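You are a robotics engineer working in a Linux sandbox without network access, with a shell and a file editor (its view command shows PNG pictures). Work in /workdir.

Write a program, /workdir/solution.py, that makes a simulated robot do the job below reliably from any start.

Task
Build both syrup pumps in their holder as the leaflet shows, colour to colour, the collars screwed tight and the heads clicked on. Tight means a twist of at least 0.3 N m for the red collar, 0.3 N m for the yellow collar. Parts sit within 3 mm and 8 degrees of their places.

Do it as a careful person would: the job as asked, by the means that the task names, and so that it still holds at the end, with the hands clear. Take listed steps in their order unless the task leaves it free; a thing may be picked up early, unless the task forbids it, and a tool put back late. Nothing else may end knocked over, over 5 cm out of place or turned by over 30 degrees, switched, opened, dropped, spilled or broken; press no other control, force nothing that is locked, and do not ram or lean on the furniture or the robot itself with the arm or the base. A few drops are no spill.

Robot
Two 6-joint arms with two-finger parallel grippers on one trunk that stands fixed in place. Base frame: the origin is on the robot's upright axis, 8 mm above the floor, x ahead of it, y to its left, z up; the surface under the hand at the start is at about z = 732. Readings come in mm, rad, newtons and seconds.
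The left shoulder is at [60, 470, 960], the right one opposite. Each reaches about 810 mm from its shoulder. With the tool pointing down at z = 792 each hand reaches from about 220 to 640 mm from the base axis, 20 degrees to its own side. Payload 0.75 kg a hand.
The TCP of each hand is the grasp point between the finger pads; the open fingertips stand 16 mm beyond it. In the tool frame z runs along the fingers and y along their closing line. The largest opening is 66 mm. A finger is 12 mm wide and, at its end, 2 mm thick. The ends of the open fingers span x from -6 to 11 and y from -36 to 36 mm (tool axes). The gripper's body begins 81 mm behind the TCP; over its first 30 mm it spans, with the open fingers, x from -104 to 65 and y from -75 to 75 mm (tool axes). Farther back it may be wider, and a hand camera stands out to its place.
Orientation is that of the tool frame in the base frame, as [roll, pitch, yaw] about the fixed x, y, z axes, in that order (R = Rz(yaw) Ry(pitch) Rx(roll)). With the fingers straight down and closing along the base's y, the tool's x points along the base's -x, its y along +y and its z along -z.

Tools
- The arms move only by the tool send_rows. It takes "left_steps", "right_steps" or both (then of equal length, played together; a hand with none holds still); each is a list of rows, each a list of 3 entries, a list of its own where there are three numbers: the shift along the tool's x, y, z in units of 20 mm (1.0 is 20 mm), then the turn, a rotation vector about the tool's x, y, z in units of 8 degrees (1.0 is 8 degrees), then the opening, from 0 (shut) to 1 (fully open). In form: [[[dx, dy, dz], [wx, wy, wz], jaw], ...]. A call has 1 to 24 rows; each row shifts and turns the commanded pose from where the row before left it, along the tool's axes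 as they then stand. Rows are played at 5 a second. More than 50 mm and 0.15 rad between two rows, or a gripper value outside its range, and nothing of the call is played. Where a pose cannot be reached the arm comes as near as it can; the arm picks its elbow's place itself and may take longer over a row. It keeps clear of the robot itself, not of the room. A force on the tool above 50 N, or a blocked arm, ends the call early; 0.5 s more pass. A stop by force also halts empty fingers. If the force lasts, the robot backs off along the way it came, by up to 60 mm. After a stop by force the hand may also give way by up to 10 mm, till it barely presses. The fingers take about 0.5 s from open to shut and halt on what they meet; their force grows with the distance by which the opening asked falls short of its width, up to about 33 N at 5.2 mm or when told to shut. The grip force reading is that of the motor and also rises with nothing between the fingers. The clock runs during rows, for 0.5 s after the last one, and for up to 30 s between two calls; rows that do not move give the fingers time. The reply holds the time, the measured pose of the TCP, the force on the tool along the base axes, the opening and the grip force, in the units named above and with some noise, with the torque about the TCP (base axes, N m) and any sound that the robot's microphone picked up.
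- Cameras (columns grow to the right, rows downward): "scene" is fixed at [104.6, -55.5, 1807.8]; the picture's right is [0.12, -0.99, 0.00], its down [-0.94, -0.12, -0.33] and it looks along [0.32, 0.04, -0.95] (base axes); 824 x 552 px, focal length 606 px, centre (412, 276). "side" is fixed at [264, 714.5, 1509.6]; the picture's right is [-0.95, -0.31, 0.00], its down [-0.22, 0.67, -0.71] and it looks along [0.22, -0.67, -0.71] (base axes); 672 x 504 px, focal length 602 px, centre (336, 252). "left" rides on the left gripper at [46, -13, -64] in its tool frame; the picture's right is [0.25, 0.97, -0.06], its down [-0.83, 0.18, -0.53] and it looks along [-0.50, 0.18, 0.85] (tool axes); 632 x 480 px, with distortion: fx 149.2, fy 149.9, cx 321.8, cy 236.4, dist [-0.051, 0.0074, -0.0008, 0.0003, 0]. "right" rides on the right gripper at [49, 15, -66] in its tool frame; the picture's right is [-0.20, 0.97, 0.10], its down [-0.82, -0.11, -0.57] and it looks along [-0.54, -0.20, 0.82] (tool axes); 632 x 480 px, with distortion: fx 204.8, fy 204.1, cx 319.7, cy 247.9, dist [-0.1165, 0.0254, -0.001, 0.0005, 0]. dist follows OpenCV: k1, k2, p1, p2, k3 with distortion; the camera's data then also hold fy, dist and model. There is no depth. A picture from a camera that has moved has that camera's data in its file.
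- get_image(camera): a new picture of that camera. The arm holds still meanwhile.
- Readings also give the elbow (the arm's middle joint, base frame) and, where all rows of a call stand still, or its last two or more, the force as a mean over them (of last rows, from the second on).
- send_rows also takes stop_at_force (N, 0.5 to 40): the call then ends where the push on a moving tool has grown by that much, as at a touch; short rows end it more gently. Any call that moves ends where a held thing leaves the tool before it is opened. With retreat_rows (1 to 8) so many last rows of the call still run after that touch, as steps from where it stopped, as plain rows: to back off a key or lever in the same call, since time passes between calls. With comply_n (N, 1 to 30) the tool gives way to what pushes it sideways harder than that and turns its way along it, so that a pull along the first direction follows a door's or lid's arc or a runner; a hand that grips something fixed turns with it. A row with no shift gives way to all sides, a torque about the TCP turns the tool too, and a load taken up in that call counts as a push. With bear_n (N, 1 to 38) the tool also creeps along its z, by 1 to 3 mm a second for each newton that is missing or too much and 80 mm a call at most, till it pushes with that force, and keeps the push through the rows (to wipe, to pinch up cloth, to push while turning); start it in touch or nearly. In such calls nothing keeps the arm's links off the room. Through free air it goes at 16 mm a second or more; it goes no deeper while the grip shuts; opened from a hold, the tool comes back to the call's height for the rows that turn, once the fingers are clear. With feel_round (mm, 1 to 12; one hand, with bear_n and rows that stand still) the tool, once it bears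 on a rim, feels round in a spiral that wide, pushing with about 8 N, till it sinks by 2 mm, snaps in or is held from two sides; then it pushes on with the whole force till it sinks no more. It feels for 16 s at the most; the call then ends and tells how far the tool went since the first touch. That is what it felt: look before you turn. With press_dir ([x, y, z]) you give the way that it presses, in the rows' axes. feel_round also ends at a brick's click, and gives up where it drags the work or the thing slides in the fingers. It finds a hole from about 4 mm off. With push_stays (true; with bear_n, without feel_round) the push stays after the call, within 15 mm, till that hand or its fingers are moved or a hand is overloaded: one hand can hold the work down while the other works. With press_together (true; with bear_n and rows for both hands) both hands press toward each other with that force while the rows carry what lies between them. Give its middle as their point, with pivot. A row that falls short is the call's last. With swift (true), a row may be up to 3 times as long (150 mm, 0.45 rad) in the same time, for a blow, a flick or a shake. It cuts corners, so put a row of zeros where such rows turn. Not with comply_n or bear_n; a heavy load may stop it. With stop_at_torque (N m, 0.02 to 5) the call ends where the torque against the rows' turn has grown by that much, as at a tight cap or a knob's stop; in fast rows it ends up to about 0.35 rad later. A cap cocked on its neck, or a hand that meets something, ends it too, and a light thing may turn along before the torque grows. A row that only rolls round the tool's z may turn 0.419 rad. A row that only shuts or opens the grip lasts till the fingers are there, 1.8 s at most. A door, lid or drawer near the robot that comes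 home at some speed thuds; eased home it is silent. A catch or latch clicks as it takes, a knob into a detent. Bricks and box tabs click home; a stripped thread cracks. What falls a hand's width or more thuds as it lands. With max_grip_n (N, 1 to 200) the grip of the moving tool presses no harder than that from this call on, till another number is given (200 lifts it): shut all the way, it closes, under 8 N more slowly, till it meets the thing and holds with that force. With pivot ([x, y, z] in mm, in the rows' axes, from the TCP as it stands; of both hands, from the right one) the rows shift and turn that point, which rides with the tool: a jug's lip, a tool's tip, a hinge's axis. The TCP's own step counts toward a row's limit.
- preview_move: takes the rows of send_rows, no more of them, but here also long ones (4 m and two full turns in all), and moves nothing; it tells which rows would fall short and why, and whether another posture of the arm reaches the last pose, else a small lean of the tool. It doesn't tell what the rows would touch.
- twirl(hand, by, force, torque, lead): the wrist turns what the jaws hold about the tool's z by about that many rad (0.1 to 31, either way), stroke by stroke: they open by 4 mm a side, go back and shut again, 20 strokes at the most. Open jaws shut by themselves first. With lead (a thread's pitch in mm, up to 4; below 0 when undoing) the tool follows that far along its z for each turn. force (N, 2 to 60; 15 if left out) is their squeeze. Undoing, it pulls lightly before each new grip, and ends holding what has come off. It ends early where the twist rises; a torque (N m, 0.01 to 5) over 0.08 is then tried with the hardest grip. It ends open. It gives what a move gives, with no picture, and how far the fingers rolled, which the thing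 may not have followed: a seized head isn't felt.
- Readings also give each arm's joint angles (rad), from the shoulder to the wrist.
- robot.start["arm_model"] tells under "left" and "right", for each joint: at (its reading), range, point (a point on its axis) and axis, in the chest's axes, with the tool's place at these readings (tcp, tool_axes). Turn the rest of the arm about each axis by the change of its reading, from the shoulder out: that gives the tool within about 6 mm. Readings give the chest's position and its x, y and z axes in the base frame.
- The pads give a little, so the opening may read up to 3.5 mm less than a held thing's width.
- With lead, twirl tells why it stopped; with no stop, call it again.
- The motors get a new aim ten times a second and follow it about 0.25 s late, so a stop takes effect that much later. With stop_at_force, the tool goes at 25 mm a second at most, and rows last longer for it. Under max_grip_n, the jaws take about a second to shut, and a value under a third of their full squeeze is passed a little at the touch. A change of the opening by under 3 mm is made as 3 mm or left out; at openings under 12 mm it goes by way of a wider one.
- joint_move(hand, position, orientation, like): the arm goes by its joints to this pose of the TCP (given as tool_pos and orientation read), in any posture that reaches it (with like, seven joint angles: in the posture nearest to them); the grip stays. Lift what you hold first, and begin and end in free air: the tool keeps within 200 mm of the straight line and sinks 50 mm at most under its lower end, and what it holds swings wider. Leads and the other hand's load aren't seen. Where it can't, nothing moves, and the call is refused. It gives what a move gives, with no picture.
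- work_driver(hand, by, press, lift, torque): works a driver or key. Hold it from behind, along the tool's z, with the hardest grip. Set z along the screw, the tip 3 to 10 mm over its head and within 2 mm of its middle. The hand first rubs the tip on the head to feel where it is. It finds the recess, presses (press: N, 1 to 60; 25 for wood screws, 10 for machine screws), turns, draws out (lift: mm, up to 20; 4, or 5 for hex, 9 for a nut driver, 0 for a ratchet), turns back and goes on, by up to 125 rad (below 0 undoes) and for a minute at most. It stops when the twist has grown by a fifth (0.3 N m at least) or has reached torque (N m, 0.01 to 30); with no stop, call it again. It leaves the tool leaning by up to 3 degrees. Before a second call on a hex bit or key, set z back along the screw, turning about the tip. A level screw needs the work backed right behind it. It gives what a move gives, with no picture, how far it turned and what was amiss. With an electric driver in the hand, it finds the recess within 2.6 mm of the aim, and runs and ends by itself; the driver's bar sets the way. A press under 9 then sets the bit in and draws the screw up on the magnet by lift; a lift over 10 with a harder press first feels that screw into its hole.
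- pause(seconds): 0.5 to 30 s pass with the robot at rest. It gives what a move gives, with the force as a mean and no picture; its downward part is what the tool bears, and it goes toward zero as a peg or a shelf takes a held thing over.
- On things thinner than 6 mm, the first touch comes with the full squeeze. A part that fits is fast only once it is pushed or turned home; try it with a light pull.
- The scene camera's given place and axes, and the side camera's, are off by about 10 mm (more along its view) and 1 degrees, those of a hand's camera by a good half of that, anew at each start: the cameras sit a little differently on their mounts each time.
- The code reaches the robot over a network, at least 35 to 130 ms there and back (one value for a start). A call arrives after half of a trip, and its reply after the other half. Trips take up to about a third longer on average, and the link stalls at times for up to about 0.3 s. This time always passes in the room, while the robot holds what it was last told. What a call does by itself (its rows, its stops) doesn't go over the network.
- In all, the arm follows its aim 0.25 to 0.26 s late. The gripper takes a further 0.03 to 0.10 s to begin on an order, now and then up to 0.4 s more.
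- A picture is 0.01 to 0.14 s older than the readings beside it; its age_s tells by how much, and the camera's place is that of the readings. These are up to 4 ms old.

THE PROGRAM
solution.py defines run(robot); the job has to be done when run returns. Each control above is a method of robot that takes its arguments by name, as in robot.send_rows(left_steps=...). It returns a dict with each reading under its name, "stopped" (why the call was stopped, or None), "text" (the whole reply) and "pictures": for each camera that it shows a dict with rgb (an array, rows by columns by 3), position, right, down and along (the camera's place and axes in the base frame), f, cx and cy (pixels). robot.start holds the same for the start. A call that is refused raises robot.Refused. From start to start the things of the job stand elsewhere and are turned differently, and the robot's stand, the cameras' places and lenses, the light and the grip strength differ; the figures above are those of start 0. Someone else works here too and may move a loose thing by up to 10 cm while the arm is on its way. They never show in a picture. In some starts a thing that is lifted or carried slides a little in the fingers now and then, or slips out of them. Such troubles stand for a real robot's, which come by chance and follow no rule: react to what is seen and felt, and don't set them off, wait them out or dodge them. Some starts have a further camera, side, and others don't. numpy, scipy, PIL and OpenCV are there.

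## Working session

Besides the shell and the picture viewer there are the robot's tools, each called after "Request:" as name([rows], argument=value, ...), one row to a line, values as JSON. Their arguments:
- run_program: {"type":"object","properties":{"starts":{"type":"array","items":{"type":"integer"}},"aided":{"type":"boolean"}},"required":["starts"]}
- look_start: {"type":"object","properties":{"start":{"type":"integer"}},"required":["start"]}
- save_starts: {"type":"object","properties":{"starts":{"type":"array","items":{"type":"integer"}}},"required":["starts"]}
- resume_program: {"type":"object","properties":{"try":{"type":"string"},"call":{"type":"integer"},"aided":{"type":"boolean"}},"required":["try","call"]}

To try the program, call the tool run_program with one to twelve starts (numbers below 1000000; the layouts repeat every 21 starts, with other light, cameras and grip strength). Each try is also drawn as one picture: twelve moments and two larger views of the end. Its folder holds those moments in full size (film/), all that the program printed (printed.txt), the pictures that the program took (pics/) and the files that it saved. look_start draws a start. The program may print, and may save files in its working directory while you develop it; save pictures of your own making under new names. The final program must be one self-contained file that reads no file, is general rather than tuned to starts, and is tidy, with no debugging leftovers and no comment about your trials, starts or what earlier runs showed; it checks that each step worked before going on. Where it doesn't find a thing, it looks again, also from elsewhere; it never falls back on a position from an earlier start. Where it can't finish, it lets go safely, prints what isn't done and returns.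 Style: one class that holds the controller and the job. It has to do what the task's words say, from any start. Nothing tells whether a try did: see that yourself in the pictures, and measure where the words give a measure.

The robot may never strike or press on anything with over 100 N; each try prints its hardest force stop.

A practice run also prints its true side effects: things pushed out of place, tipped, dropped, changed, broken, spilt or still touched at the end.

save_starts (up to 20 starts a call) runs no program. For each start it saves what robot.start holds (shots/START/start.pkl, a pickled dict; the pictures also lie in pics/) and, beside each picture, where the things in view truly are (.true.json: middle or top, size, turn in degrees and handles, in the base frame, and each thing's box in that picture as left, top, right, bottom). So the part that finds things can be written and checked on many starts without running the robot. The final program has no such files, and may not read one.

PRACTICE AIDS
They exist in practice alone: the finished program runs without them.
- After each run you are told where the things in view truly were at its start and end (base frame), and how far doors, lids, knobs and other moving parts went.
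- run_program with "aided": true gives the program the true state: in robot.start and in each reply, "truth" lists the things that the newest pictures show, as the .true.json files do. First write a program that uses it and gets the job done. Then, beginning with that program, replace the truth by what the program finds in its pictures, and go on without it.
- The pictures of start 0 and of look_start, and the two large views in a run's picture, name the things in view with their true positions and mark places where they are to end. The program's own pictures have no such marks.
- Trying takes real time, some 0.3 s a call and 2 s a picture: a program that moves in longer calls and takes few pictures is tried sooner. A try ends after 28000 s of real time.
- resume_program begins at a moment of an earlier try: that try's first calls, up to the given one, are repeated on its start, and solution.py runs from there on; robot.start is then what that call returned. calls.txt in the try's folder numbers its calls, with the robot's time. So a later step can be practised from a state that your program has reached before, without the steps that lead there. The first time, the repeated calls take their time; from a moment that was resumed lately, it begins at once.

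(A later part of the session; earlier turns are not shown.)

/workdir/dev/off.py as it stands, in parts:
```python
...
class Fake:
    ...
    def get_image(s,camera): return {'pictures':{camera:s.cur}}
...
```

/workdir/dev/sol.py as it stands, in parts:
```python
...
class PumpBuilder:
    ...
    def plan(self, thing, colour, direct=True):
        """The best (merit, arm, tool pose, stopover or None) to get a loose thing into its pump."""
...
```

```bash
cd /workdir && cat src/55_look* src/20_shapes*
```

```text
    # ------------------------------------------------------------ looking round

    def survey(self):
        """Calibrates both arms on the bold things, and finds everything on the table."""
        for arm in self.arms.values():
            self.take_command(arm)
        self.withdraw()
        views = [self.snap('scene')]
        self.map_table(views)
        self.search(views, [one for one in self.missing if one.colour or one.kind == 'rack'], 0.55)
        for arm in self.arms.values():
            for x, y, z, heading, tilt in SURVEY:
                self.travel(arm, shift(x, y * arm.side, z)
                            @ attitude(np.radians(heading * arm.side), np.radians(tilt)))
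                views.append(self.snap(arm.hand))
            self.rest(arm)
            self.calibrate(views[-len(SURVEY):])
        for thing in list(self.things):
            self.forget(thing)
        self.map_table(views)
        self.search(views, list(self.missing))
        if not self.all_of('holder'):
            views += self.sweep(TABLE_SPOTS)
            self.search(views, list(self.missing))
        if not self.all_of('holder'):
            raise LookupError('the holder is not to be seen')
        self.read_labels(views)

    def read_labels(self, views):
        """Sees which pocket of the holder bears which colour."""
        holder = self.all_of('holder')[0]
        labels = apply(holder.pose, self.scale * np.array(
            [[(-29.7, side * y, z) for y in range(28, 73, 4) for z in (11, 18, 26)]
             for side in (1, -1)]))
        hues = np.hstack([self.hues_at(view, labels) % EXPLAINED for view in views])
        holder.colour = max(COLOURS, key=lambda one: (hues == HUES.index(one)).sum(1) @ (1, -1))

    def vantage(self, arm, point, distances, slopes, liking=0, keep_off=None):
        """Takes a hand's camera to look at a point, if it can.

        The earlier distances and slopes of the line of sight are preferred; liking rates the
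        headings.
        """
        mount = self.mounts[arm.hand].pose
        hands = turn(1, np.radians(np.arange(-8, 45, 10))) @ shift(-mount[:3, 3])
        hands = hands[project(self.lenses[arm.hand], (hands @ mount)[:, 2, :3])[:, 1] > 80]
        tools = np.array([shift(point) @ attitude(HEADINGS, np.radians(slope))
                          @ shift(PAD - distance * Z) @ hands[:, None]
                          for distance in distances for slope in slopes])
        ranks = np.indices(tools.shape[:3])
        merits = self.merits(arm, shift(-15 * Z) @ tools, 66, self.relief(), 15)
        merits += liking + 3 * (1 + tools[..., 2, 2]) - 0.25 * ranks[0] - 0.3 * ranks[1]
        for k in np.argsort(-merits.ravel())[:np.sum(merits > -9)]:
            tool = tools.reshape(-1, 4, 4)[k]
            if (keep_off is None or self.gap_to_other(arm, tool, keep_off) > 55
                    and self.route(arm, tool) is not None):
                self.travel(arm, tool)
                return True
        return False

    def watch(self, arm, point, tools):
        """Brings the other hand to look on from the side while this one moves through poses."""
        heading = np.arctan2(*(tools[0][1::-1, 2] - tools[0][1::-1, 0]))
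        ahead = 0.85 * (arm.held.kind == 'ball')             # from the side, a finger would hide it
        self.vantage(self.other(arm), point, (150, 190, 240, 300, 400), (60, 50, 38),
                     -2.5 * (abs(np.cos(HEADINGS - heading)) - ahead) ** 2, np.array(tools))

    def sweep(self, spots):
        """Fresh views of these spots on the table, from changing sides."""
        self.withdraw()
        views = [self.snap('scene')]
        for arm in self.arms.values():
            for k, spot in enumerate(spot for spot in spots if (spot[1] > 0) == (arm.side > 0)):
                if self.vantage(arm, np.r_[spot, 0], (270, 340), (15, 30, 45),
                                2 * np.cos(HEADINGS - 2.4 * k)):
                    views.append(self.snap(arm.hand))
                    self.absorb(views[-1], self.landmarks())
            self.rest(arm)
        return views

    def look_for(self, thing):
        """Looks for a missing thing: round where it was last, then anew on the whole table."""
        last, views = thing.pose[:2, 3], []
        thing.sought += 1
        if last.any():
            views += self.sweep(last + 70 * turn(2, HEADINGS[::7])[:, :2, 0])
            self.search(views, list(self.missing))
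        for spots in (TABLE_SPOTS, TABLE_SPOTS[::-1] + 60):
            if thing in self.missing:
                views += self.sweep(spots + 30 * (1 - thing.sought))
                for one in self.loose_parts() + self.all_of('rack'):
                    self.forget(one)
                self.search(views, list(self.missing))
        kind, colour = self.steps()[0]
        if (thing in self.missing and thing.kind == kind and kind in DROPPED_IN
                and norm(last - self.mouth(colour)[:2]) < 20):
            self.count_in(thing, colour)                     # it slipped out over its barrel

    def doubted(self):
        """Loose things that the cameras have failed to show where they were."""
        return [thing for thing in self.loose_parts() + self.all_of('rack') if thing.doubt > 1]

    def look(self, thing, *arms):
        """Updates the state from these hands' cameras; tells how well they show the thing."""
        views = [self.snap(arm.hand) for arm in arms]
        for view in views:
            for outline in self.absorb(view, [one for one in self.landmarks() if one is not thing]):
                if outline.length > 30:
                    gone = outline.score < SEEN and self.likeness(view, outline) < 0.25
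                    outline.thing.doubt = outline.thing.doubt + 1 if gone else 0
        start, best_score, best = self.remember(), -1, None
        for slack in (0.4, 1.5, 4):
            self.recall(start)
            self.loosen([thing], 0, (0, 0, 0.05 * slack * (PARTS[thing.kind].period > 10)),
                        self.pose_of(thing))
            if thing.arm:
                self.loosen([thing], slack * np.array([1, 0.3, 1]),
                            slack * np.array([0.008, 0.04, 0.008]), self.tool(thing.arm) @ shift(PAD))
            elif abs(thing.pose[2, 2]) < 0.9:
                self.loosen([thing], slack * np.array([1, 1, 0.5]), 0.02 * slack)
            else:
                self.loosen([thing], slack * np.array([1, 1, 1 if thing.pump else 0.1]),
                            slack * np.array([0.005, 0.005, 0.02]))
            score = self.confirm(thing, views)
            if score > max(best_score + 0.05 + 0.03 * slack, SEEN) or best is None:
                best_score, best = score, self.remember()
            if score > 0.65:
                break
        self.recall(best)
        return best_score

    def check_held(self, arm):
        """Sees from both hands how the held thing sits in the fingers."""
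        if not self.grips(arm):
            raise RuntimeError(f'the {arm.held.kind} is not between the fingers')
        if self.look(arm.held, self.other(arm), arm) < SEEN:
            raise RuntimeError(f'the {arm.held.kind} has shifted in the fingers')
# ---------------------------------------------------------------- models of the things

PAINT = {'white': (200, 200, 195), 'milk': (185, 188, 178), 'red': (190, 35, 60),
         'yellow': (205, 170, 20), 'black': (42, 42, 46), 'hole': (20, 20, 20),
         'steel': (160, 164, 168), 'blue': (45, 90, 185), 'wood': (165, 125, 80),
         'grey': (150, 154, 154), 'robot': (38, 38, 40)}
TABLE_PAINT = np.array([83., 95, 107])
COLOURS = ('red', 'yellow')


def hull(points, paint, pose=np.eye(4)):
    points = apply(pose, points)
    planes = np.unique(ConvexHull(points).equations.round(4) + 0.0, axis=0)
    return Record(form='hull', planes=planes.astype(F32), pose=np.eye(4), points=points,
                  paint=paint)


def block(low, high, paint, pose=np.eye(4)):
    return hull(corners(low, high), paint, pose)


def tube(radius, bottom, top, paint, bore=0, pose=np.eye(4)):
    rim = [(1.08 * radius * np.cos(a), 1.08 * radius * np.sin(a), z)
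           for a in np.arange(8) * np.pi / 4 for z in (bottom, top)]
    return Record(form='tube', radius=radius, bore=bore, bottom=bottom, top=top, pose=pose,
                  points=apply(pose, rim), paint=paint)


def sphere(radius, paint):
    return Record(form='sphere', radius=radius, pose=shift(radius * Z), paint=paint,
                  points=tube(radius, 0, 2 * radius, paint).points)


def holder_solids(left_colour):
    solids = [block((-39.6, -94.1, 0), (39.6, 94.1, 3.6), 'grey'),
              block((-11.7, -116, 0), (11.7, 116, 2), 'grey')]
    for colour in COLOURS:
        y = 50 if colour == left_colour else -50
        solids += [block((26, -29.4, 3.6), (29.4, 29.4, 35), 'grey',
                         shift(y * Y) @ turn(2, k * np.pi / 2)) for k in range(4)]
        solids.append(block((-29.7, y - 26.7, 8.2), (-29.4, y + 26.7, 28.9), colour))
    return solids


@lru_cache(None)
def model(kind, colour=None):
    """The solids of a thing at its nominal size, standing on its origin."""
    if kind == 'holder':
        solids = holder_solids(colour)
    elif kind == 'leaflet':
        solids = [block((0, -210, z), (2, 210, z + 34), 'white', turn(1, 0.52))
                  for z in range(0, 306, 34)] + [block((0, -210, 0), (192, 210, 2), 'white')]
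    elif kind == 'rack':
        solids = [block((-115, -35, 0), (115, 35, 9.8), 'wood'),
                  tube(5.5, 10, 20.7, 'wood', 0, shift(85 * X)),
                  tube(5, 10, 18, 'wood', 0, shift(30 * X)),
                  tube(13, 10, 18, 'wood', 10, shift(-25 * X)),
                  tube(11, 10, 34, 'wood', 5, shift(-85 * X))]
    elif kind == 'bottle':
        shoulder = np.r_[corners((-25, -25, 73.1), (25, 25, 75.6)),
                         corners((-14, -14, 78), (14, 14, 78.4))]
        solids = [block((-25, -25, 0), (25, 25, 34.4), 'white'),
                  block((-25, -25, 34.4), (25, 25, 73.1), colour), hull(shoulder, 'white'),
                  tube(15.9, 76, 94, 'white', 12.7), tube(12.7, 76, 78.6, 'hole')]
    elif kind == 'barrel':
        solids = [tube(3.9, 0, 35.3, 'milk'), tube(11.7, 35.3, 86.2, 'milk', 9.8),
                  tube(15.5, 86.2, 88.2, 'milk', 9.8), tube(12, 88.2, 98, 'milk', 9.8),
                  hull(np.r_[tube(3.7, 29, 30, 'milk').points,
                             tube(11, 35.5, 36, 'milk').points], 'milk')]
    elif kind == 'ball':
        solids = [sphere(6, 'blue')]
    elif kind == 'spring':
        solids = [tube(8.2, 0, 29.5, 'steel', 6.8)]
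    elif kind == 'plunger':
        solids = [tube(8.4, 0, 12.4, 'black'), tube(4.9, 12.4, 42.3, 'black'),
                  tube(3.5, 42.3, 52, 'black')]
    elif kind == 'collar':
        solids = [tube(20.1, 0, 15, colour, 16.6), tube(20.1, 15, 17.3, colour, 12.8),
                  tube(15.5, 17.3, 28, colour, 12.8), tube(13, 25, 28, colour),
                  tube(5.2, 24.9, 28.1, 'hole')]
    elif kind == 'head':
        spout = shift(15.6 * Z) @ turn(1, -np.pi / 2)
        solids = [tube(10.5, 0, 13, colour), tube(14, 13, 20, colour), tube(12.4, 20, 22, colour),
                  tube(3.5, 10, 32.5, colour, 0, spout),
                  tube(3.5, 0, 9, colour, 0, spout @ shift(31.5 * Z) @ turn(1, -0.62))]
    elif kind == 'finger':
        solids = [hull(np.r_[corners((-1.5, 0, 15.7), (8.5, 1.7, 15.8)),
                             corners((-25.1, 6.5, -50), (21.5, 31, -49.9))] * (1, colour, 1),
                       'robot')]
    elif kind == 'knuckle':
        solids = [hull(np.r_[corners((-18, 3, -28), (19, 24, -27.9)),
                             corners((-27, 4, -80), (31, 34, -42))] * (1, colour, 1), 'robot')]
    elif kind == 'palm':
        solids = [block((-38, -75, -111), (38, 75, -78), 'robot'),
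                  block((-115, -27, -150), (-30, 27, -103), 'robot'),
                  block((-38, -38, -235), (38, 38, -111), 'robot')]
    elif kind == 'camera':
        solids = [block((-28, -16, -38), (21, 16, -4), 'robot')]
    elif kind == 'forearm':
        solids = [block((-40, -42, -42), (FOREARM, 42, 42), 'robot')]
    else:
        raise ValueError(kind)
    points = np.vstack([solid.points for solid in solids])
    middle = (points.min(0) + points.max(0)) / 2
    return Record(solids=solids, middle=middle, radius=norm(points - middle, axis=1).max(),
                  box=corners(points.min(0), points.max(0)))


def chords(points, count):
    """Points along all straight lines between the given ones."""
    first, second = np.triu_indices(len(points), 1)
    share = np.linspace(0, 1, count)[:, None, None]
    return (points[first] * share + points[second] * (1 - share)).reshape(-1, 3)


@lru_cache(None)
def skin(kind, colour=None):
    """A thinned cloud of points over a model, its corners included."""
    shape = model(kind, colour)
    points = np.vstack([solid.points for solid in shape.solids]
                       + [chords(solid.points, 13) for solid in shape.solids])
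    cell = np.clip(shape.radius / 4, 4, 30)
    keep = np.unique(np.round(points / cell), axis=0, return_index=True)[1]
    return points[np.union1d(keep, np.arange(len(shape.solids[0].points)))]
```

```bash
cd /workdir && cat dev/harness.py && ls runs | tail -8 && python dev/summ.py 028 12 | cut -c1-200
```

```text
"""dev wrapper: logging, checkpoints, truth"""
import os; os.environ['OPENBLAS_NUM_THREADS']='1'
import sys,pickle,time,re,json,traceback; sys.path[:0]=['/workdir/dev','/workdir/tmp']
from off import *
cv2.setNumThreads(1)
class Proxy:
    def __init__(s,r,n=0): s.r=r; s.n=n; s.start=r.start; s.Refused=r.Refused; s.truth=r.start.get('truth') or []; s.rgb=None; s.known=[]
    def __getattr__(s,name):
        f=getattr(s.r,name)
        def g(**kw):
            s.n+=1; out=f(**kw)
            if name=='get_image': s.truth=out.get('truth') or []; s.rgb=out['pictures'][kw['camera']]['rgb']; s.known=s.truth+s.known[:150]
            else:
                if out.get('stopped'): print(f'  [{s.n}] STOP',out['stopped'])
                ex=[l for l in out['text'].split('\n') if not re.match(r'(left|right)(_| joints allow)|time_s|chest|stops so far|stopped in',l) and l.strip()]
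                ex=[l for l in ex if not re.match(r'\d+ rows? (was |were )?played\.?$|Done\.?$',l)]
                if ex and s.verbose: print(f'  [{s.n}]',' | '.join(ex)[:400])
            return out
        return g
    verbose=True
def dump(b,path,**extra):
    d={k:v for k,v in b.__dict__.items() if k not in('robot','lenses','reply','views')}
    pickle.dump((d,{k:Record(**{a:x for a,x in vars(l).items() if a!='rays'}) for k,l in b.lenses.items()},extra),open(path,'wb'))
def restore(cls,path,robot=None):
    d,L,extra=pickle.load(open(path,'rb')); b=cls.__new__(cls); b.__dict__.update(d); b.robot=robot; b.views=[]
    b.lenses={k:make_lens(dict(rgb=np.zeros((l.size[1],l.size[0])),dist=l.dist,f=l.focal[0],fy=l.focal[1],cx=l.centre[0]+.5,cy=l.centre[1]+.5)) for k,l in L.items()}
    for t in b.things+b.missing: vars(t).setdefault('doubt',0); vars(t).setdefault('sought',0)
    vars(b).setdefault('knocks',0)
    return b,extra
class Dev(PumpBuilder):
    def checkpoint(s,tag=''):
        dump(s,f'ck_{s.robot.n}.pkl'); s.say('CHECKPOINT',tag)
    def snap(s,camera):
        v=super().snap(camera); v.n=s.robot.n; os.makedirs('v',exist_ok=True)
        cv2.imwrite(f'v/{v.n}.jpg',s.robot.rgb[...,::-1],[cv2.IMWRITE_JPEG_QUALITY,97,cv2.IMWRITE_JPEG_SAMPLING_FACTOR,cv2.IMWRITE_JPEG_SAMPLING_FACTOR_444])
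        dump(s,f'v/{v.n}.pkl',camera=camera,joints=v.joints,widths=v.widths); return v
    def centre(s,t):
        m=model(t.kind,t.colour); return apply(s.pose_of(t),m.middle*s.scale)-s.stand.pose[:3,3]
    def err(s,t):
        c=s.centre(t); T=[x for x in s.robot.truth if t.kind in x['name']]
        return (min(T,key=lambda x:norm(x['centre']-c)),c) if T else (None,c)
    def tr(s,t):
        x,c=s.err(t); P=s.pose_of(t)
        out=f"{t.kind} at {P[:3,3].round(1)} ax {np.degrees(np.arcsin(P[:2,2])).round(1)}"+(f' yaw {np.degrees(yaw_of(P)):.0f}' if t.kind in('head','bottle') else '')
        return out+(f" ERR {(x['centre']-c).round(1)}"+(f" tyaw {x['yaw']}" if t.kind in('head','bottle') else '') if x else '')
    def say(s,*a): print(f'[{s.robot.n} {s.reply["time_s"]:.0f}s]',*a)
    def look(s,t,*arms):
        s.tries=[]; before=t.pose; r=super().look(t,*arms); d=untwist(inverse(before)@t.pose)
        s.say(f'  look{len(arms)} {r:.2f}',np.round(s.tries,2).tolist(),s.tr(t),f'moved {norm(d[:3]):.1f} {np.degrees(norm(d[3:])):.1f}'); return r
    tries=[]
    def confirm(s,*a):
        r=super().confirm(*a); s.tries.append(r); return r
    def find(s,t,V,nd):
        s.tries=[]; r=super().find(t,V,nd)
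        if len(V)>1: s.robot.truth=list(s.robot.known); s.say(f'find {r:.2f}',s.tr(t) if r else t.kind+' MISSING')
        return r
    def plan(s,t,c,direct=True):
        t0=time.time(); r=super().plan(t,c,direct); s.say('plan',t.kind,c,f'{r[0]:.1f}',r[1].hand,f'tilt {np.degrees(np.arccos(-r[2][2,2])):.0f}',None if r[3] is None else untwist(r[3]),f'{time.time()-t0:.1f}s'); return r
    def set_jaws(s,a,o,**k):
        super().set_jaws(a,o,**k)
        if o==0: s.say('  grip',a.width,s.reply[a.hand+'_grasp_force'])
    def settle(s,a,T,point=PAD,**k):
        n=s.robot.n; e0=apply(s.tool(a),point)-apply(T,point); super().settle(a,T,point,**k); s.say('  settle',e0.round(1),'->',(apply(s.tool(a),point)-apply(T,point)).round(1),s.robot.n-n)
    trace=None
    def play(s,a,path,*x,**k):
        try: super().play(a,path,*x,**k)
        finally:
            if s.trace is not None: s.trace.append((s.tool(a)[2,3],a.force[2]))
    def lower(s,a,end,*x,**k):
        s.trace=[]; r=super().lower(a,end,*x,**k); s.say('  lower',*[f'{z-end[2,3]:.1f}/{f:.0f}N' for z,f in s.trace],'xy',(s.tool(a)-end)[:2,3].round(1)); s.trace=None; return r
    def press(s,a,*x):
        s.trace=[]; z0=s.tool(a)[2,3]; r=super().press(a,*x); s.say('  press',*[f'{z-z0:.1f}/{f:.0f}N' for z,f in s.trace]); s.trace=None; return r
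    def stroke(s,a,c,T,span,tw):
        n=len(tw); r=super().stroke(a,c,T,span,tw); s.say('  stroke',a.hand,f'{np.degrees(r):.0f}',*[int(100*x) for x in tw[n:]],'w',a.width,'off',(s.tool(a)-s.tool(a,a.aim))[:3,3].round(1)); return r
    def vantage(s,a,*x):
        r=super().vantage(a,*x)
        if not r: s.say('  no vantage',a.hand)
        return r
    resumed=False
    def survey(s):
        if not s.resumed: super().survey(); s.say('scale',round(s.scale,3),s.all_of('holder')[0].colour)
    def attempt(s,k,c,n):
        s.checkpoint(f'{k} {c} {n}'); super().attempt(k,c,n)
    def look_for(s,t):
        s.say('!! look_for',t.kind,t.pose[:3,3].round()); super().look_for(t)
def main(robot,cls=Dev):
    import resource
    out=sys.stdout; sys.stdout=open('log.txt','w',buffering=1); st=os.getcwd().split('start')[-1]
    try:
        if robot.start['time_s']>1:
            path=json.load(open('/workdir/dev/resume.json'))[st]; b,_=restore(cls,path,Proxy(robot,int(path.split('_')[-1][:-4]))); b.resumed=True; b.take_readings(robot.start)
        else: b=cls(Proxy(robot))
        b.build()
    except Exception: traceback.print_exc(file=sys.stdout)
    u=resource.getrusage(0); print('END cpu',round(u.ru_utime),'MB',u.ru_maxrss//1000); sys.stdout=out
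def load_view(run,n,cls=None):
    b,e=restore(cls or PumpBuilder,f'{run}/v/{n}.pkl'); return b,view_of(b,run,n)
def view_of(b,run,n):
    e=pickle.load(open(f'{run}/v/{n}.pkl','rb'))[2]; rgb=np.ascontiguousarray(cv2.imread(f'{run}/v/{n}.jpg')[...,::-1]); v=Record(lens=b.lenses[e['camera']],rgb=rgb,n=n,**e)
    v.image,v.table=develop(rgb,v.lens,b.camera_pose(v)); v.hues=classify(v.image,v.table); v.images=(v.image,tint(v.image)); return v
026_start8
027_start6
028_start23
028_start27
028_start28
028_start34
028_start35
028_start36
===== 028_start23 [776 1077s] END cpu 108 MB 423
-- [159 281s] barrel yellow 1
   [171 299s] look1 0.55 [0.55, 0.57, 0.57] barrel at [ 561.9 -289.1 33.5] ax [-2.6 -0.5] ERR [11.4 1.5 -2.2] moved 5.0 3.3
   [203 335s] lower 84.2/2N 77.0/3N 70.3/3N 63.7/3N 56.2/2N 48.9/2N 42.0/3N 35.1/3N 28.0/3N 21.6/2N 15.1/2N 8.2/3N 1.5/2N 1.5/2N 0.7/4N xy [-0.4 -0.5]
   [205 335s] look2 0.24 [0.24, 0.24, 0.33] barrel at [492.6 -76.7 12.8] ax [-0.2 -0.1] ERR [13.6 2.7 -1.5] moved 0.3 0.2
-- [729 1020s] head yellow 1
   [776 1077s] Both pumps are built.
===== 028_start27 [857 1213s] END cpu 111 MB 420
-- [146 249s] barrel yellow 1
   [183 297s] look2 0.24 [0.24, 0.24, 0.24] barrel at [477.8 -14.7 11.8] ax [-0.1 -0.3] ERR [-1.7 3.9 -0. ] moved 0.2 0.2
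-- [748 1049s] head yellow 1
   [753 1060s] look1 0.00 [0.0, 0.0, 0.0] head at [602.1 20.4 0.1] ax [-0. -0.7] yaw 112 ERR [41.5 79.9 -0.3] tyaw 36.0 moved 0.0 0.0
   [753 1060s] yellow head: the head is not where it was seen; trying again
-- [754 1063s] head yellow 2
   [754 1063s] !! look_for head [602. 20. 0.]
-- [800 1148s] head yellow 3
   [800 1148s] yellow head: the right arm finds no free way; trying again
-- [802 1153s] head yellow 4
   [857 1213s] Both pumps are built.
===== 028_start28 [811 1145s] END cpu 108 MB 451
-- [129 233s] barrel red 1
   [165 280s] look2 0.28 [0.28, 0.19, 0.42] barrel at [492.4 129. 12. ] ax [-0.3 0.5] ERR [-7.1 -4.4 0.2] moved 1.0 0.5
-- [169 283s] barrel yellow 1
   [177 299s] yellow barrel: the fingers missed the barrel; trying again
-- [180 303s] barrel yellow 2
   [180 303s] !! look_for barrel [669. 462. 26.]
-- [544 799s] collar yellow 1
   [601 889s] look1 0.28 [0.28, 0.31, 0.27] collar at [499.8 36. 85.7] ax [-0.3 0.2] ERR [-6.7 -6. 1. ] moved 0.8 0.5
   [631 929s] look1 0.11 [0.11, 0.11, 0.11] collar at [499.9 35.8 84.9] ax [-0.3 0.1] ERR [-6.8 -5.8 0.8] moved 0.1 0.1
   ... 2
   [691 1007s] look1 0.27 [0.27, 0.25, 0.27] collar at [499.3 35.9 81.2] ax [0. 0.3] ERR [-6.3 -4.9 1.6] moved 0.9 0.1
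-- [752 1071s] head yellow 1
   [811 1145s] Both pumps are built.
===== 028_start34 [346 748s] END cpu 128 MB 423
-- [140 255s] barrel red 1
   [147 270s]  [148] heard: thud
   [148 271s] red barrel: the fingers missed the barrel; trying again
-- [151 276s] barrel red 2
   [151 276s] !! look_for barrel [696. 298. 26.]
   [166 311s] red barrel: no hand can take the barrel as it lies; trying again
-- [166 311s] barrel red 3
   [166 311s] !! look_for barrel [717. 285. 9.]
   [181 348s] red barrel: no hand can take the barrel as it lies; trying again
   ... 31
   [331 711s] !! look_for barrel [716. 285. 9.]
   [346 748s] red barrel: no hand can take the barrel as it lies; trying again
   [346 748s] Stopped: too many setbacks. Not done: red barrel, yellow barrel, red ball, yellow ball, red spring, yellow spring, red plunger, yellow plunger, red collar, yellow collar, red head, yello
===== 028_start35 [424 893s] END cpu 129 MB 471
-- [39 86s] bottle red 1
   [41 119s] look1 0.00 [0.0, 0.0, 0.0] bottle at [355.9 233.7 0.2] ax [-0.1 -0.1] yaw 85 ERR [-42.7 44.3 0.6] tyaw 179.0 moved 0.0 0.0
   [41 119s] red bottle: the bottle is not where it was seen; trying again
-- [42 121s] bottle red 2
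   [42 121s] !! look_for bottle [356. 234. 0.]
-- [92 208s] bottle yellow 1
   [109 231s] yellow bottle: the fingers missed the bottle; trying again
-- [112 236s] bottle yellow 2
   [112 236s] !! look_for bottle [ 675. -307. 17.]
   ... 41
   [410 857s] !! look_for barrel [603. -67. 8.]
   [424 893s] yellow barrel: no hand can take the barrel as it lies; trying again
   [424 893s] Stopped: too many setbacks. Not done: yellow barrel, red ball, yellow ball, red spring, yellow spring, red plunger, yellow plunger, red collar, yellow collar, red head, yellow head
===== 028_start36 [830 1140s] END cpu 118 MB 419
-- [333 479s] spring yellow 1
   [349 510s] look2 0.28 [0.28, 0.28, 0.31] spring at [ 368.4 -173.6 43.4] ax [-29.9 60.1] ERR [ 10.5 -11.1 2.5] moved 0.2 0.6
-- [454 644s] collar red 1
   [597 838s]  [598] left hand out of reach, approached as far as the arm can: row 1 (row 1: the arm can't take that pose from this posture; short by 0.0 mm and 0.052 rad)
-- [794 1098s] head yellow 1
   [830 1140s] Both pumps are built.
```

```bash
cd /workdir && for s in 34:140:152 28:169:181 35:92:113; do IFS=: read a b c <<< "$s"; echo == $a; awk -v b=$b -v c=$c 'match($0,/\[([0-9]+)/){n=substr($0,RSTART+1,RLENGTH-1)+0; if(n>=b&&n<=c) print}' runs/028_start$a/log.txt | cut -c1-220; done; grep -n "missed the barrel" -B8 runs/028_start35/log.txt | cut -c1-220; sed -n 143,150p runs/028_start34/calls.txt | cut -c1-250; grep -l "left the tool" runs/*/log.txt; grep -c "missed the" runs/*/log.txt | grep -v ":0"
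```

```text
== 34
[140 255s]   look2 0.74 [0.74] bottle at [482.  -69.9   4. ] ax [ 0.  -0.3] yaw -6 ERR [10.9  5.2  3.1] tyaw -4.0 moved 0.5 0.6
[140 255s] CHECKPOINT barrel red 1
[140 255s] plan barrel red -1.7 left tilt 30 None 0.1s
[140 255s] plan barrel yellow -1.1 right tilt 15 None 0.1s
[140 255s] plan barrel red -1.4 left tilt 25 None 0.1s
[140 255s] plan barrel yellow -2.7 left tilt 40 None 0.1s
[140 255s] plan barrel red -1.7 left tilt 30 None 0.1s
[143 265s]   look1 0.87 [0.87] barrel at [695.4 297.8  -0. ] ax [0.  0.1] ERR [6.6 9.1 3.1] moved 0.1 0.0
[145 267s]   look1 0.83 [0.83] barrel at [695.4 298.   -0. ] ax [0.  0.1] ERR [6.6 8.9 3.1] moved 0.2 0.1
[147 270s]   settle [-0.3  0.5 -0.5] -> [-0.3  0.5 -0.5] 0
  [148] heard: thud
[148 271s]   grip 0.0 20.6
[151 276s] CHECKPOINT barrel red 2
[151 276s] !! look_for barrel [696. 298.  26.]
== 28
[169 283s]   look2 0.75 [0.75] barrel at [492.  129.2  11.4] ax [-0.6  0.5] ERR [-6.5 -4.5  0.8] moved 0.7 0.5
[169 283s] CHECKPOINT barrel yellow 1
[169 283s] plan barrel yellow -1.4 left tilt 25 None 0.1s
[172 293s]   look1 0.92 [0.92] barrel at [668.1 461.7   0.3] ax [-0.   0.1] ERR [-5.1 -5.7  1. ] moved 0.4 0.3
[174 295s]   look1 0.90 [0.9] barrel at [668.2 461.7   0.3] ax [-0.1  0. ] ERR [-5.2 -5.7  1. ] moved 0.1 0.1
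[176 298s]   settle [ 0.2 -0.4 -0.1] -> [ 0.2 -0.4 -0.1] 0
[177 299s]   grip 26.7 33.0
[180 303s] CHECKPOINT barrel yellow 2
[180 303s] !! look_for barrel [669. 462.  26.]
== 35
[92 208s]   look2 0.84 [0.84] bottle at [500.2 138.5   3.9] ax [-0.4 -0.2] yaw 3 ERR [ 7.2 17.7  0.9] tyaw -176.0 moved 0.4 0.3
[92 208s] CHECKPOINT bottle yellow 1
[92 208s] plan bottle yellow -2.8 right tilt 40 None 0.1s
[95 218s]   look1 0.76 [0.76] bottle at [ 679.9 -306.    -0.3] ax [-0.5  0. ] yaw 71 ERR [13.5 20.   1.1] tyaw 162.0 moved 1.6 1.0
[97 220s]   look1 0.70 [0.7] bottle at [ 679.5 -305.7   -0.2] ax [-0.5 -0. ] yaw 71 ERR [13.9 19.8  0.9] tyaw 162.0 moved 0.5 0.1
[108 230s]   settle [1.1 0.1 2.7] -> [-0.3  0.   1.6] 9
[109 231s]   grip 36.6 33.0
[112 236s] CHECKPOINT bottle yellow 2
[112 236s] !! look_for bottle [ 675. -307.   17.]
76-[210 373s]   look2 0.18 [0.18, 0.18, 0.26] barrel at [499.9 138.3  11.2] ax [-0.3  0. ] ERR [ 7.4 17.6 -0.2] moved 0.4 0.2
77-[214 376s]   look2 0.74 [0.74] barrel at [499.8 138.4  11.4] ax [-0.2  0.1] ERR [ 7.3 17.6 -0.5] moved 0.2 0.2
78-[214 376s] CHECKPOINT barrel yellow 1
79-[214 376s] plan barrel yellow -3.1 right tilt 40 None 0.1s
80-[217 385s]   look1 0.86 [0.86] barrel at [586.6 -61.1   0.2] ax [0.1 0.2] ERR [10.4 19.  -0.2] moved 0.1 0.1
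81-[219 387s]   look1 0.76 [0.76] barrel at [586.6 -61.    0.2] ax [0.1 0.1] ERR [10.4 18.9 -0.2] moved 0.1 0.1
82-[221 390s]   settle [-0.5 -0.4  0.7] -> [-0.5 -0.4  0.7] 0
83-[222 391s]   grip 27.9 33.1
84:yellow barrel: the fingers missed the barrel; trying again
85-[225 395s] CHECKPOINT barrel yellow 2
86-[225 395s] !! look_for barrel [587. -62.  26.]
87-[242 439s] find 0.77 barrel at [586.3 -61.7   0.1] ax [-0.1  0.3] ERR [10.8 19.4 -0.2]
88-[242 439s] plan barrel yellow -3.1 right tilt 40 None 0.1s
89-[244 446s]   look1 0.84 [0.84] barrel at [586.6 -61.5   0.2] ax [-0.2  0.4] ERR [10.5 19.2 -0.3] moved 0.3 0.1
90-[246 448s]   look1 0.70 [0.7] barrel at [586.7 -61.3   0.2] ax [-0.2  0.4] ERR [10.5 19.  -0.3] moved 0.3 0.3
91-[249 452s]   settle [0.2 0.2 1.8] -> [0.3 0.3 0.8] 1
92-[250 453s]   grip 26.7 33.4
93:yellow barrel: the fingers missed the barrel; trying again
143 265.4 s get_image
144 267.2 s send_rows
145 267.4 s get_image
146 268.8 s send_rows
147 270.1 s send_rows
148 271.1 s send_rows
149 272.7 s send_rows
150 273.7 s send_rows
runs/015_start1/log.txt
runs/018_start0/log.txt
runs/026_start8/log.txt
runs/018_start0/log.txt:5
runs/028_start28/log.txt:1
runs/028_start34/log.txt:1
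runs/028_start35/log.txt:3
```

```bash
cd /workdir && grep -n "^PAD" src/*; python - <<'E'
import glob,re
for f in sorted(glob.glob('runs/02[3-8]*/log.txt')):
    L=open(f).read().split('\n'); plan=''; st=''
    for i,l in enumerate(L):
        if ' plan ' in l: plan=l
        if 'settle' in l: st=l
        if ' grip ' in l and plan and ('barrel' in plan or 'bottle' in plan):
            print(f[5:-8],' '.join(plan.split()[3:9]),'|',st.split('->')[-1],l.split('grip')[1],'|',L[i+1][:110].split('at')[0] if 'missed' not in L[i+1] else 'MISSED'); plan=''
E
sed -n 93,110p runs/028_start35/log.txt | cut -c1-200
```

```text
src/10_geometry.py:110:PAD = np.array([3.5, 0, 11])                                 # where the fingers hold, tool frame
026_start0 barrel red -7.2 right tilt 10 |  [-0.4 -0.8 -0.4] 0  22.7 32.8 | [79 172s]   look1 0.59 [0.59, 0.59, 0.59] barrel 
026_start0 bottle red -1.5 left tilt 25 |  [0.5 0.3 0. ] 4  31.9 32.7 | [144 264s]   look1 0.74 [0.74] bottle 
026_start0 bottle yellow -1.1 right tilt 15 |  [ 0.1 -0.8 -0.6] 0  31.9 32.5 | [181 309s]   look1 0.74 [0.74] bottle 
026_start0 barrel red -3.4 left tilt 40 |  [-0.3  0.3 -0.1] 0  22.8 33.0 | [211 348s]   look1 0.66 [0.66] barrel 
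026_start0 barrel yellow -1.3 right tilt 20 |  [ 0.9  0.6 -0.3] 0  23.6 32.4 | [252 399s]   look1 0.63 [0.63, 0.65] barrel 
026_start13 barrel red -7.1 right tilt 15 |  [ 0.2 -0.8  0.1] 0  23.4 33.1 | [100 262s]   look1 0.64 [0.64, 0.68] barrel 
026_start13 bottle red -2.1 right tilt 35 |  [ 0.4  0.9 -0.3] 1  31.6 32.8 | [128 304s]   look1 0.68 [0.68] bottle 
026_start13 bottle yellow -2.5 left tilt 36 |  [-0.   0.6 -0.5] 0  31.6 33.4 | [160 350s]   look1 0.58 [0.58, 0.64, 0.67] bottle 
026_start13 barrel red -1.7 left tilt 30 |  [-0.3  0.4  0.6] 0  23.4 32.9 | [198 400s]   look1 0.61 [0.61, 0.61, 0.61] barrel 
026_start13 barrel yellow -1.1 right tilt 15 |  [ 0.2 -0.1  0.7] 0  23.0 33.1 | [236 450s]   look1 0.77 [0.77] barrel 
026_start14 bottle red -0.8 left tilt 0 |  [ 0.1 -0.6  0.3] 0  28.8 31.7 | [48 117s]   look1 0.73 [0.73] bottle 
026_start14 bottle yellow -2.8 right tilt 40 |  [-0.5  0.1 -0.8] 0  28.8 32.3 | [77 157s]   look1 0.68 [0.68] bottle 
026_start14 barrel red -0.8 left tilt 5 |  [ 0.  -0.2  0.5] 0  21.0 32.1 | [109 201s]   look1 0.58 [0.58, 0.58, 0.56] barrel 
026_start14 barrel yellow -3.1 right tilt 40 |  [ 0.4 -0.2  0.3] 0  21.0 31.5 | [143 243s]   look1 0.80 [0.8] barrel 
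026_start3 bottle red -1.3 left tilt 20 |  [ 0.3  0.3 -0.2] 3  32.0 33.2 | [137 315s]   look1 0.77 [0.77] bottle 
026_start3 bottle yellow -1.3 right tilt 20 |  [ 0.1  0.1 -0. ] 0  31.7 32.8 | [167 356s]   look1 0.79 [0.79] bottle 
026_start3 barrel red -1.6 left tilt 25 |  [-0.7 -0.  -0.2] 1  22.8 32.6 | [204 403s]   look1 0.80 [0.8] barrel 
026_start3 barrel yellow -1.7 right tilt 25 |  [0.2 0.3 0.4] 0  22.8 32.9 | [247 459s]   look1 0.79 [0.79] barrel 
026_start6 bottle red -0.8 left tilt 5 |  [0.  0.1 0.6] 0  28.3 33.0 | [100 263s]   look1 0.66 [0.66] bottle 
026_start6 bottle yellow -1.5 right tilt 20 |  [-0.5 -0.3  0.6] 0  28.6 33.6 | [135 308s]   look1 0.80 [0.8] bottle 
026_start6 barrel red -0.9 left tilt 10 |  [-0.1 -0.6 -0.2] 2  20.7 33.4 | [166 350s]   look1 0.58 [0.58, 0.62, 0.68] barrel 
026_start6 barrel yellow -1.6 right tilt 25 |  [-0.5  0.7  0.2] 1  20.7 33.0 | [209 400s]   look1 0.73 [0.73] barrel 
026_start8 bottle red -1.2 left tilt 15 |  [0.1 0.2 0.7] 4  29.4 32.4 | [90 192s]   look1 0.74 [0.74] bottle 
026_start8 bottle yellow -2.0 right tilt 36 |  [ 0.3 -0.6  0.2] 0  29.4 32.0 | [123 234s]   look1 0.59 [0.59, 0.56, 0.55] bottle 
026_start8 barrel red -1.6 left tilt 20 |  [ 0.3  0.4 -0.8] 0  21.3 31.8 | [152 273s]   look1 0.65 [0.65] barrel 
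026_start8 barrel yellow -2.7 right tilt 35 |  [-0.3 -0.3  0.1] 0  21.0 32.3 | [189 322s]   look1 0.58 [0.58, 0.56, 0.56] barrel 
028_start23 bottle red -1.3 left tilt 21 |  [0.1 0.5 0.1] 0  30.7 33.0 | [73 170s]   look1 0.73 [0.73] bottle 
028_start23 bottle yellow -1.2 right tilt 10 |  [-0.3 -0.1 -0.7] 0  30.7 33.0 | [101 208s]   look1 0.67 [0.67] bottle 
028_start23 barrel red -1.7 left tilt 25 |  [-0.1 -0.1  0.3] 1  22.6 33.1 | [132 249s]   look1 0.65 [0.65] barrel 
028_start23 barrel yellow -1.1 right tilt 20 |  [ 0.1  0.3 -1. ] 2  22.1 33.2 | [171 299s]   look1 0.55 [0.55, 0.57, 0.57] barrel 
028_start27 bottle red -0.8 left tilt 5 |  [0.5 0.  0.4] 0  28.3 33.1 | [48 126s]   look1 0.66 [0.66] bottle 
028_start27 bottle yellow -1.5 right tilt 20 |  [ 0.1 -0.2  0.1] 0  28.8 33.2 | [82 171s]   look1 0.78 [0.78] bottle 
028_start27 barrel red -0.9 left tilt 10 |  [-0.7  0.2 -0.1] 0  20.7 33.0 | [111 212s]   look1 0.59 [0.59, 0.66] barrel 
028_start27 barrel yellow -1.6 right tilt 25 |  [ 0.  -0.6  0.3] 0  20.7 32.8 | [156 265s]   look1 0.77 [0.77] barrel 
028_start28 bottle red -0.8 left tilt 5 |  [ 0.2  0.2 -0.4] 0  28.5 32.4 | [78 170s]   look1 0.70 [0.7] bottle 
028_start28 bottle yellow -2.0 right tilt 30 |  [ 0.1  0.1 -0.5] 0  28.5 32.9 | [107 208s]   look1 0.71 [0.71] bottle 
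028_start28 barrel red -0.9 left tilt 10 |  [-0.9 -0.1  0.4] 0  20.4 33.0 | [140 251s]   look1 0.39 [0.0, 0.39, 0.37] barrel 
028_start28 barrel yellow -1.4 left tilt 25 |  [ 0.2 -0.4 -0.1] 0  26.7 33.0 | MISSED
028_start28 barrel yellow -1.4 left tilt 25 |  [ 0.2 -0.6 -0.1] 0  26.4 33.1 | [205 353s]   look1 0.63 [0.63, 0.62, 0.64] barrel 
028_start34 barrel red -7.1 right tilt 15 |  [-0.1 -0.2 -0.8] 0  23.3 29.8 | [48 131s]   look1 0.60 [0.6, 0.59, 0.6] barrel 
028_start34 bottle red -2.1 right tilt 35 |  [-0.1 -1.1  0.1] 0  31.5 29.8 | [75 173s]   look1 0.73 [0.73] bottle 
028_start34 bottle yellow -2.5 left tilt 36 |  [-0.4 -0.7 -0.1] 2  31.5 29.6 | [115 223s]   look1 0.62 [0.62, 0.65] bottle 
028_start34 barrel red -1.7 left tilt 30 |  [-0.3  0.5 -0.5] 0  0.0 20.6 | MISSED
028_start35 bottle red -0.8 left tilt 0 |  [-0.3 -0.1  0.7] 0  28.2 32.6 | [70 182s]   look1 0.71 [0.71] bottle 
028_start35 bottle yellow -2.8 right tilt 40 |  [-0.3  0.   1.6] 9  36.6 33.0 | MISSED
028_start35 bottle yellow -2.6 right tilt 40 |  [1.  0.3 2.9] 9  28.6 32.8 | [145 291s]   look1 0.65 [0.65] bottle 
028_start35 barrel red -0.8 left tilt 5 |  [ 0.5 -0.5  0.8] 4  20.9 33.2 | [182 342s]   look1 0.41 [0.41, 0.42, 0.49] barrel 
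028_start35 barrel yellow -3.1 right tilt 40 |  [-0.5 -0.4  0.7] 0  27.9 33.1 | MISSED
028_start35 barrel yellow -3.1 right tilt 40 |  [0.3 0.3 0.8] 1  26.7 33.4 | MISSED
028_start36 bottle red -1.1 left tilt 20 |  [ 0.5 -0.1 -0.7] 0  32.6 32.2 | [85 188s]   look1 0.69 [0.69] bottle 
028_start36 bottle yellow -1.2 right tilt 15 |  [-0.3  0.1  0.8] 0  32.8 32.0 | [116 226s]   look1 0.78 [0.78] bottle 
028_start36 barrel red -1.6 left tilt 25 |  [-0.1  0.4 -0.2] 1  23.9 32.1 | [154 272s]   look1 0.68 [0.68] barrel 
028_start36 barrel yellow -1.3 right tilt 25 |  [ 0.5  0.4 -0.9] 9  24.2 32.3 | [209 333s]   look1 0.67 [0.67] barrel 
yellow barrel: the fingers missed the barrel; trying again
[253 457s] CHECKPOINT barrel yellow 3
[253 457s] !! look_for barrel [586. -63.  25.]
[270 502s] find 0.78 barrel at [603.2 -67.4   8.4] ax [82.7 -6.1] ERR [11.5 20.3 -1. ]
[270 502s] plan barrel yellow -inf left tilt 94 None 0.7s
yellow barrel: no hand can take the barrel as it lies; trying again
[270 502s] CHECKPOINT barrel yellow 4
[270 502s] !! look_for barrel [603. -67.   8.]
[284 537s] find 0.78 barrel at [603.1 -67.5   8.3] ax [83.1 -5.8] ERR [11.5 20.2 -0.5]
[284 537s] plan barrel yellow -inf left tilt 94 None 0.5s
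yellow barrel: no hand can take the barrel as it lies; trying again
[284 537s] CHECKPOINT barrel yellow 5
[284 537s] !! look_for barrel [603. -68.   8.]
[298 573s] find 0.78 barrel at [603.1 -67.3   8.3] ax [83. -6.] ERR [11.5 20.1 -0.4]
[298 573s] plan barrel yellow -inf left tilt 94 None 0.5s
yellow barrel: no hand can take the barrel as it lies; trying again
[298 573s] CHECKPOINT barrel yellow 6
[298 573s] !! look_for barrel [603. -67.   8.]
```

```bash
cd /workdir && export OPENBLAS_NUM_THREADS=1; cat dev/show.py | head -30; python dev/show.py 110 028_34:barrel:145r,145 028_28:barrel:174r,174 028_35:barrel:219r,219
```

```text
import sys; sys.path.insert(0,'/workdir/dev')
from harness import *
import glob
# show.py half RUN:kind:n1,n2r,n3p ... : crops around the held/nearest thing (r raw, p overlay before absorbing, h hues)
os.system('rm -f /workdir/tmp/a.png'); half=int(sys.argv[1]); ims=[]
for arg in sys.argv[2:]:
  run,kind,ns=arg.split(':'); run=glob.glob('/workdir/runs/'+run.replace('_','*start'))[0]
  for n in ns.split(','):
    mode=n.lstrip('0123456789'); n=int(n.rstrip('rph')); n=min((int(f[:-4]) for f in os.listdir(run+'/v')),key=lambda m:abs(m-n-.1))
    b,v=load_view(run,n); W=b.landmarks()
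    if mode=='': R=b.absorb(v,W); print(n,v.camera,' '.join(f'{o.thing.kind[:4]}{o.score:.2f}/{b.likeness(v,o):.2f}/{o.length:.0f}' for o in R if o.thing.kind==kind))
    k=max(1,round(180/half)) if half else 1
    im=cv2.resize(np.clip(v.rgb*(120/np.percentile(v.rgb,70)),0,255).astype(np.uint8),None,fx=k,fy=k,interpolation=cv2.INTER_CUBIC) if mode=='r' else overlay(b,v,b.things+b.fingers(v),k=k)
    if mode=='h': im=cv2.resize(np.uint8([(0,0,255),(255,0,0),(255,255,0),(160,110,50),(0,0,0),(255,255,255),(90,120,140)])[v.hues],None,fx=k,fy=k,interpolation=cv2.INTER_NEAREST)
    if half:
        C=b.camera_pose(v); t=min(b.all_of(kind) or [t for t in b.missing if t.kind==kind],key=lambda t:min(norm(b.pose_of(t)[:3,3]-b.tool(a)[:3,3]) for a in b.arms.values() if a.held or norm(b.tool(a)[:2,3]-(270,500*a.side))>60))
        u=np.clip(project(v.lens,apply(inverse(C)@b.pose_of(t),model(t.kind,t.colour).middle*b.scale*(1.4 if kind in('barrel','bottle') else 1))),half,v.lens.size-half).astype(int)
        im=im[(u[1]-half)*k:(u[1]+half)*k,(u[0]-half)*k:(u[0]+half)*k]
    ims.append(im)
mont(ims,'/workdir/tmp/a.png',min(len(ims),4 if half else 2))
145 left barr0.85/0.95/654
174 left barr0.90/0.98/474
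219 right barr0.71/0.97/789
```

View /workdir/tmp/a.png

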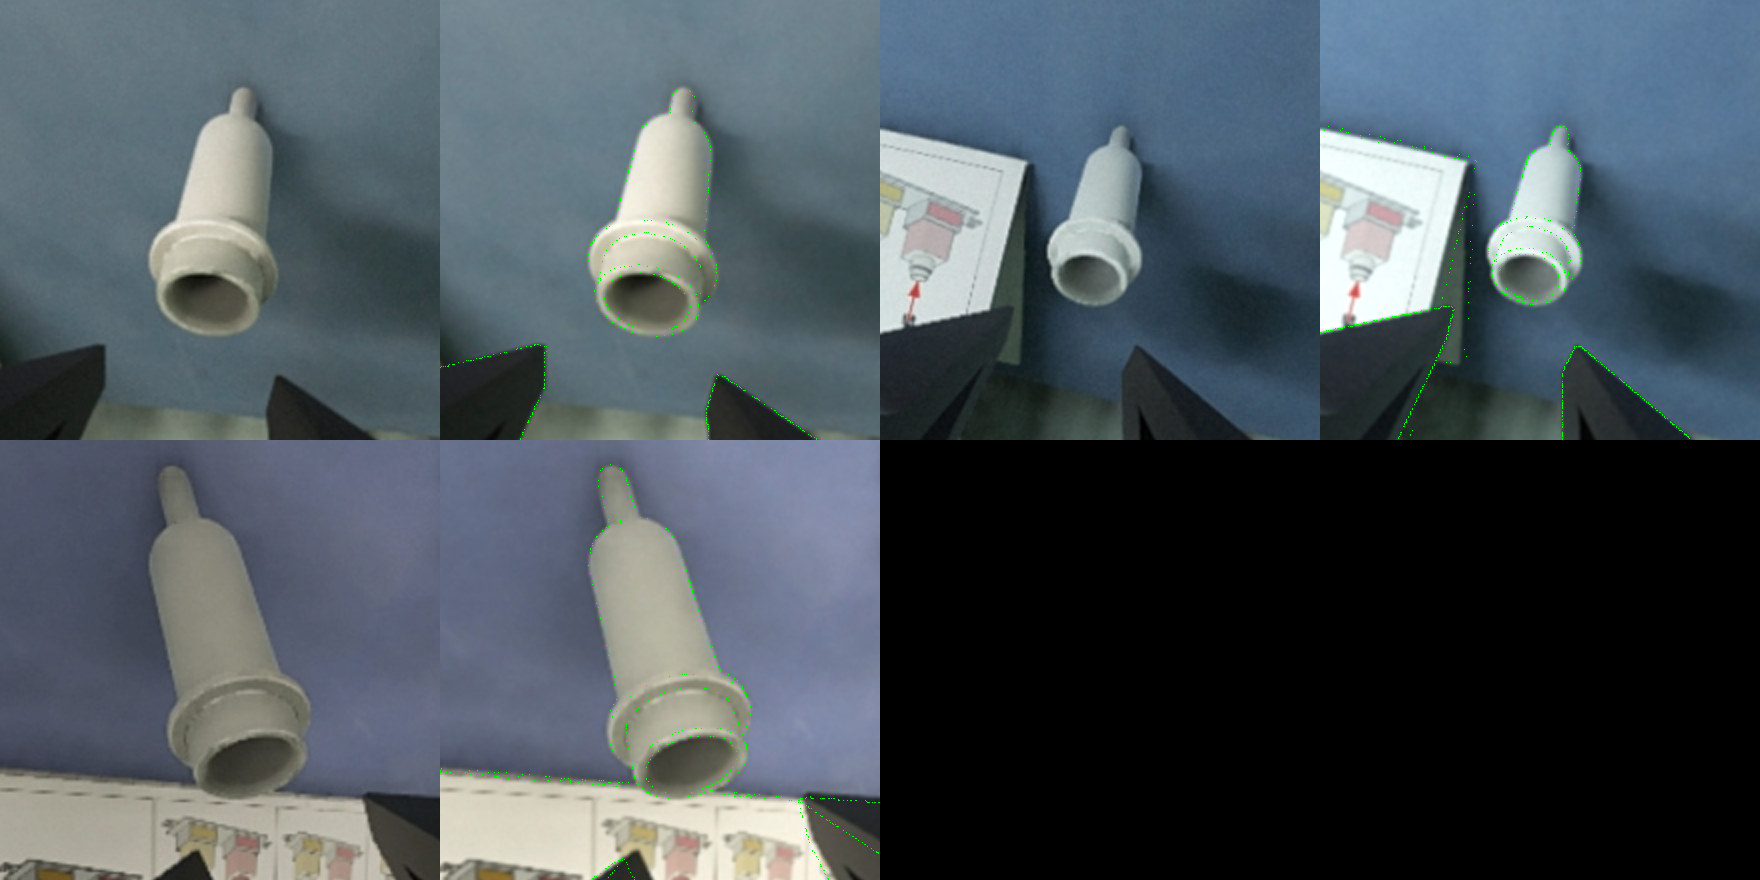

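```bash
cd /workdir && cat dev/stub.py && cat > solution.py <<'E'
import cv2
def run(robot):
    for k in range(2):
        for c in ('left','scene'):
            r=robot.get_image(camera=c); cv2.imwrite(f'p_{c}{k}.png',r['pictures'][c]['rgb'][...,::-1])
        print([(t['name'],t['centre']) for t in r['truth'] if 'barrel' in t['name']])
        if k==0: print(robot.pause(seconds=1)['text'][-100:])
E
```

```text
import sys
sys.path.insert(0,'/workdir/dev')
from harness import main
def run(robot):
    main(robot)
```

Request:
resume_program(try="028_start34", call=147, aided=true)

```text
start 34: the program ran to its end; ended at 272 s after 5 calls; force stops 0; side effects: the hand isn't clear of sp barrel red; picture: runs/029_start34/film.png
truly, at the start (base frame, mm): strawberry bottle middle [613.0, -72.0, 786.0], turned -76.0 degrees; pump barrel middle [702.0, 307.0, 788.0], turned -67.0 degrees; valve ball middle [517.0, 177.0, 763.0], turned -97.0 degrees; pump spring middle [348.0, 299.0, 753.0], turned -42.0 degrees; pump plunger middle [528.0, 119.0, 749.0], turned -179.0 degrees; mango bottle middle [652.0, 457.0, 786.0], turned 59.0 degrees; pump barrel middle [495.0, -64.0, 792.0], turned -16.0 degrees; valve ball middle [587.0, -247.0, 763.0], turned -96.0 degrees; pump spring middle [451.0, -366.0, 753.0], turned 168.0 degrees; pump plunger middle [459.0, -320.0, 764.0], turned 83.0 degrees; red collar middle [387.0, -66.0, 752.0], turned -46.0 degrees; red pump head middle [402.0, -221.0, 749.0], turned 24.0 degrees; yellow collar middle [341.0, -189.0, 752.0], turned 4.0 degrees; yellow pump head middle [351.0, 70.0, 749.0], turned 162.0 degrees; drying rack middle [579.0, -335.0, 755.0], turned -96.0 degrees; drying rack middle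 [528.0, 265.0, 755.0], turned -97.0 degrees
truly, at the end (base frame, mm): strawberry bottle middle [501.0, 39.0, 790.0], turned -95.0 degrees; pump barrel middle [702.0, 307.0, 788.0], turned -67.0 degrees; valve ball middle [517.0, 177.0, 763.0], turned -97.0 degrees; pump spring middle [348.0, 299.0, 753.0], turned -42.0 degrees; pump plunger middle [528.0, 119.0, 749.0], turned -179.0 degrees; mango bottle middle [493.0, -65.0, 790.0], turned -4.0 degrees; pump barrel middle [297.0, -23.0, 788.0], turned 4.0 degrees; valve ball middle [587.0, -247.0, 763.0], turned -96.0 degrees; pump spring middle [451.0, -366.0, 753.0], turned 168.0 degrees; pump plunger middle [459.0, -320.0, 764.0], turned 83.0 degrees; red collar middle [387.0, -66.0, 752.0], turned -46.0 degrees; red pump head middle [402.0, -221.0, 749.0], turned 24.0 degrees; yellow collar middle [341.0, -189.0, 752.0], turned 4.0 degrees; yellow pump head middle [351.0, 70.0, 749.0], turned 162.0 degrees; drying rack middle [528.0, 265.0, 755.0], turned -97.0 degrees; leaflet middle [786.0, -92.0, 872.0], turned -101.0 degrees
[('pump barrel', [702.0, 307.0, 788.0]), ('pump barrel', [297.0, -23.0, 788.0])]
0]
chest position: [0.2, 0.2, 960.1]
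chest axes: [[1.0, 0.0, 0.0], [0.0, 1.0, 0.0], [0.0, 0.0, 1.0]]
[('pump barrel', [702.0, 307.0, 788.0]), ('pump barrel', [297.0, -23.0, 788.0])]
```

```bash
cd /workdir && cp dev/stub.py solution.py; python - <<'E'
import cv2
a=cv2.imread('runs/029_start34/p_left0.png')[160:340,220:440]
cv2.imwrite('tmp/a.png',cv2.resize(a,None,fx=4,fy=4,interpolation=cv2.INTER_CUBIC))
E
```

```text
(no output)
```

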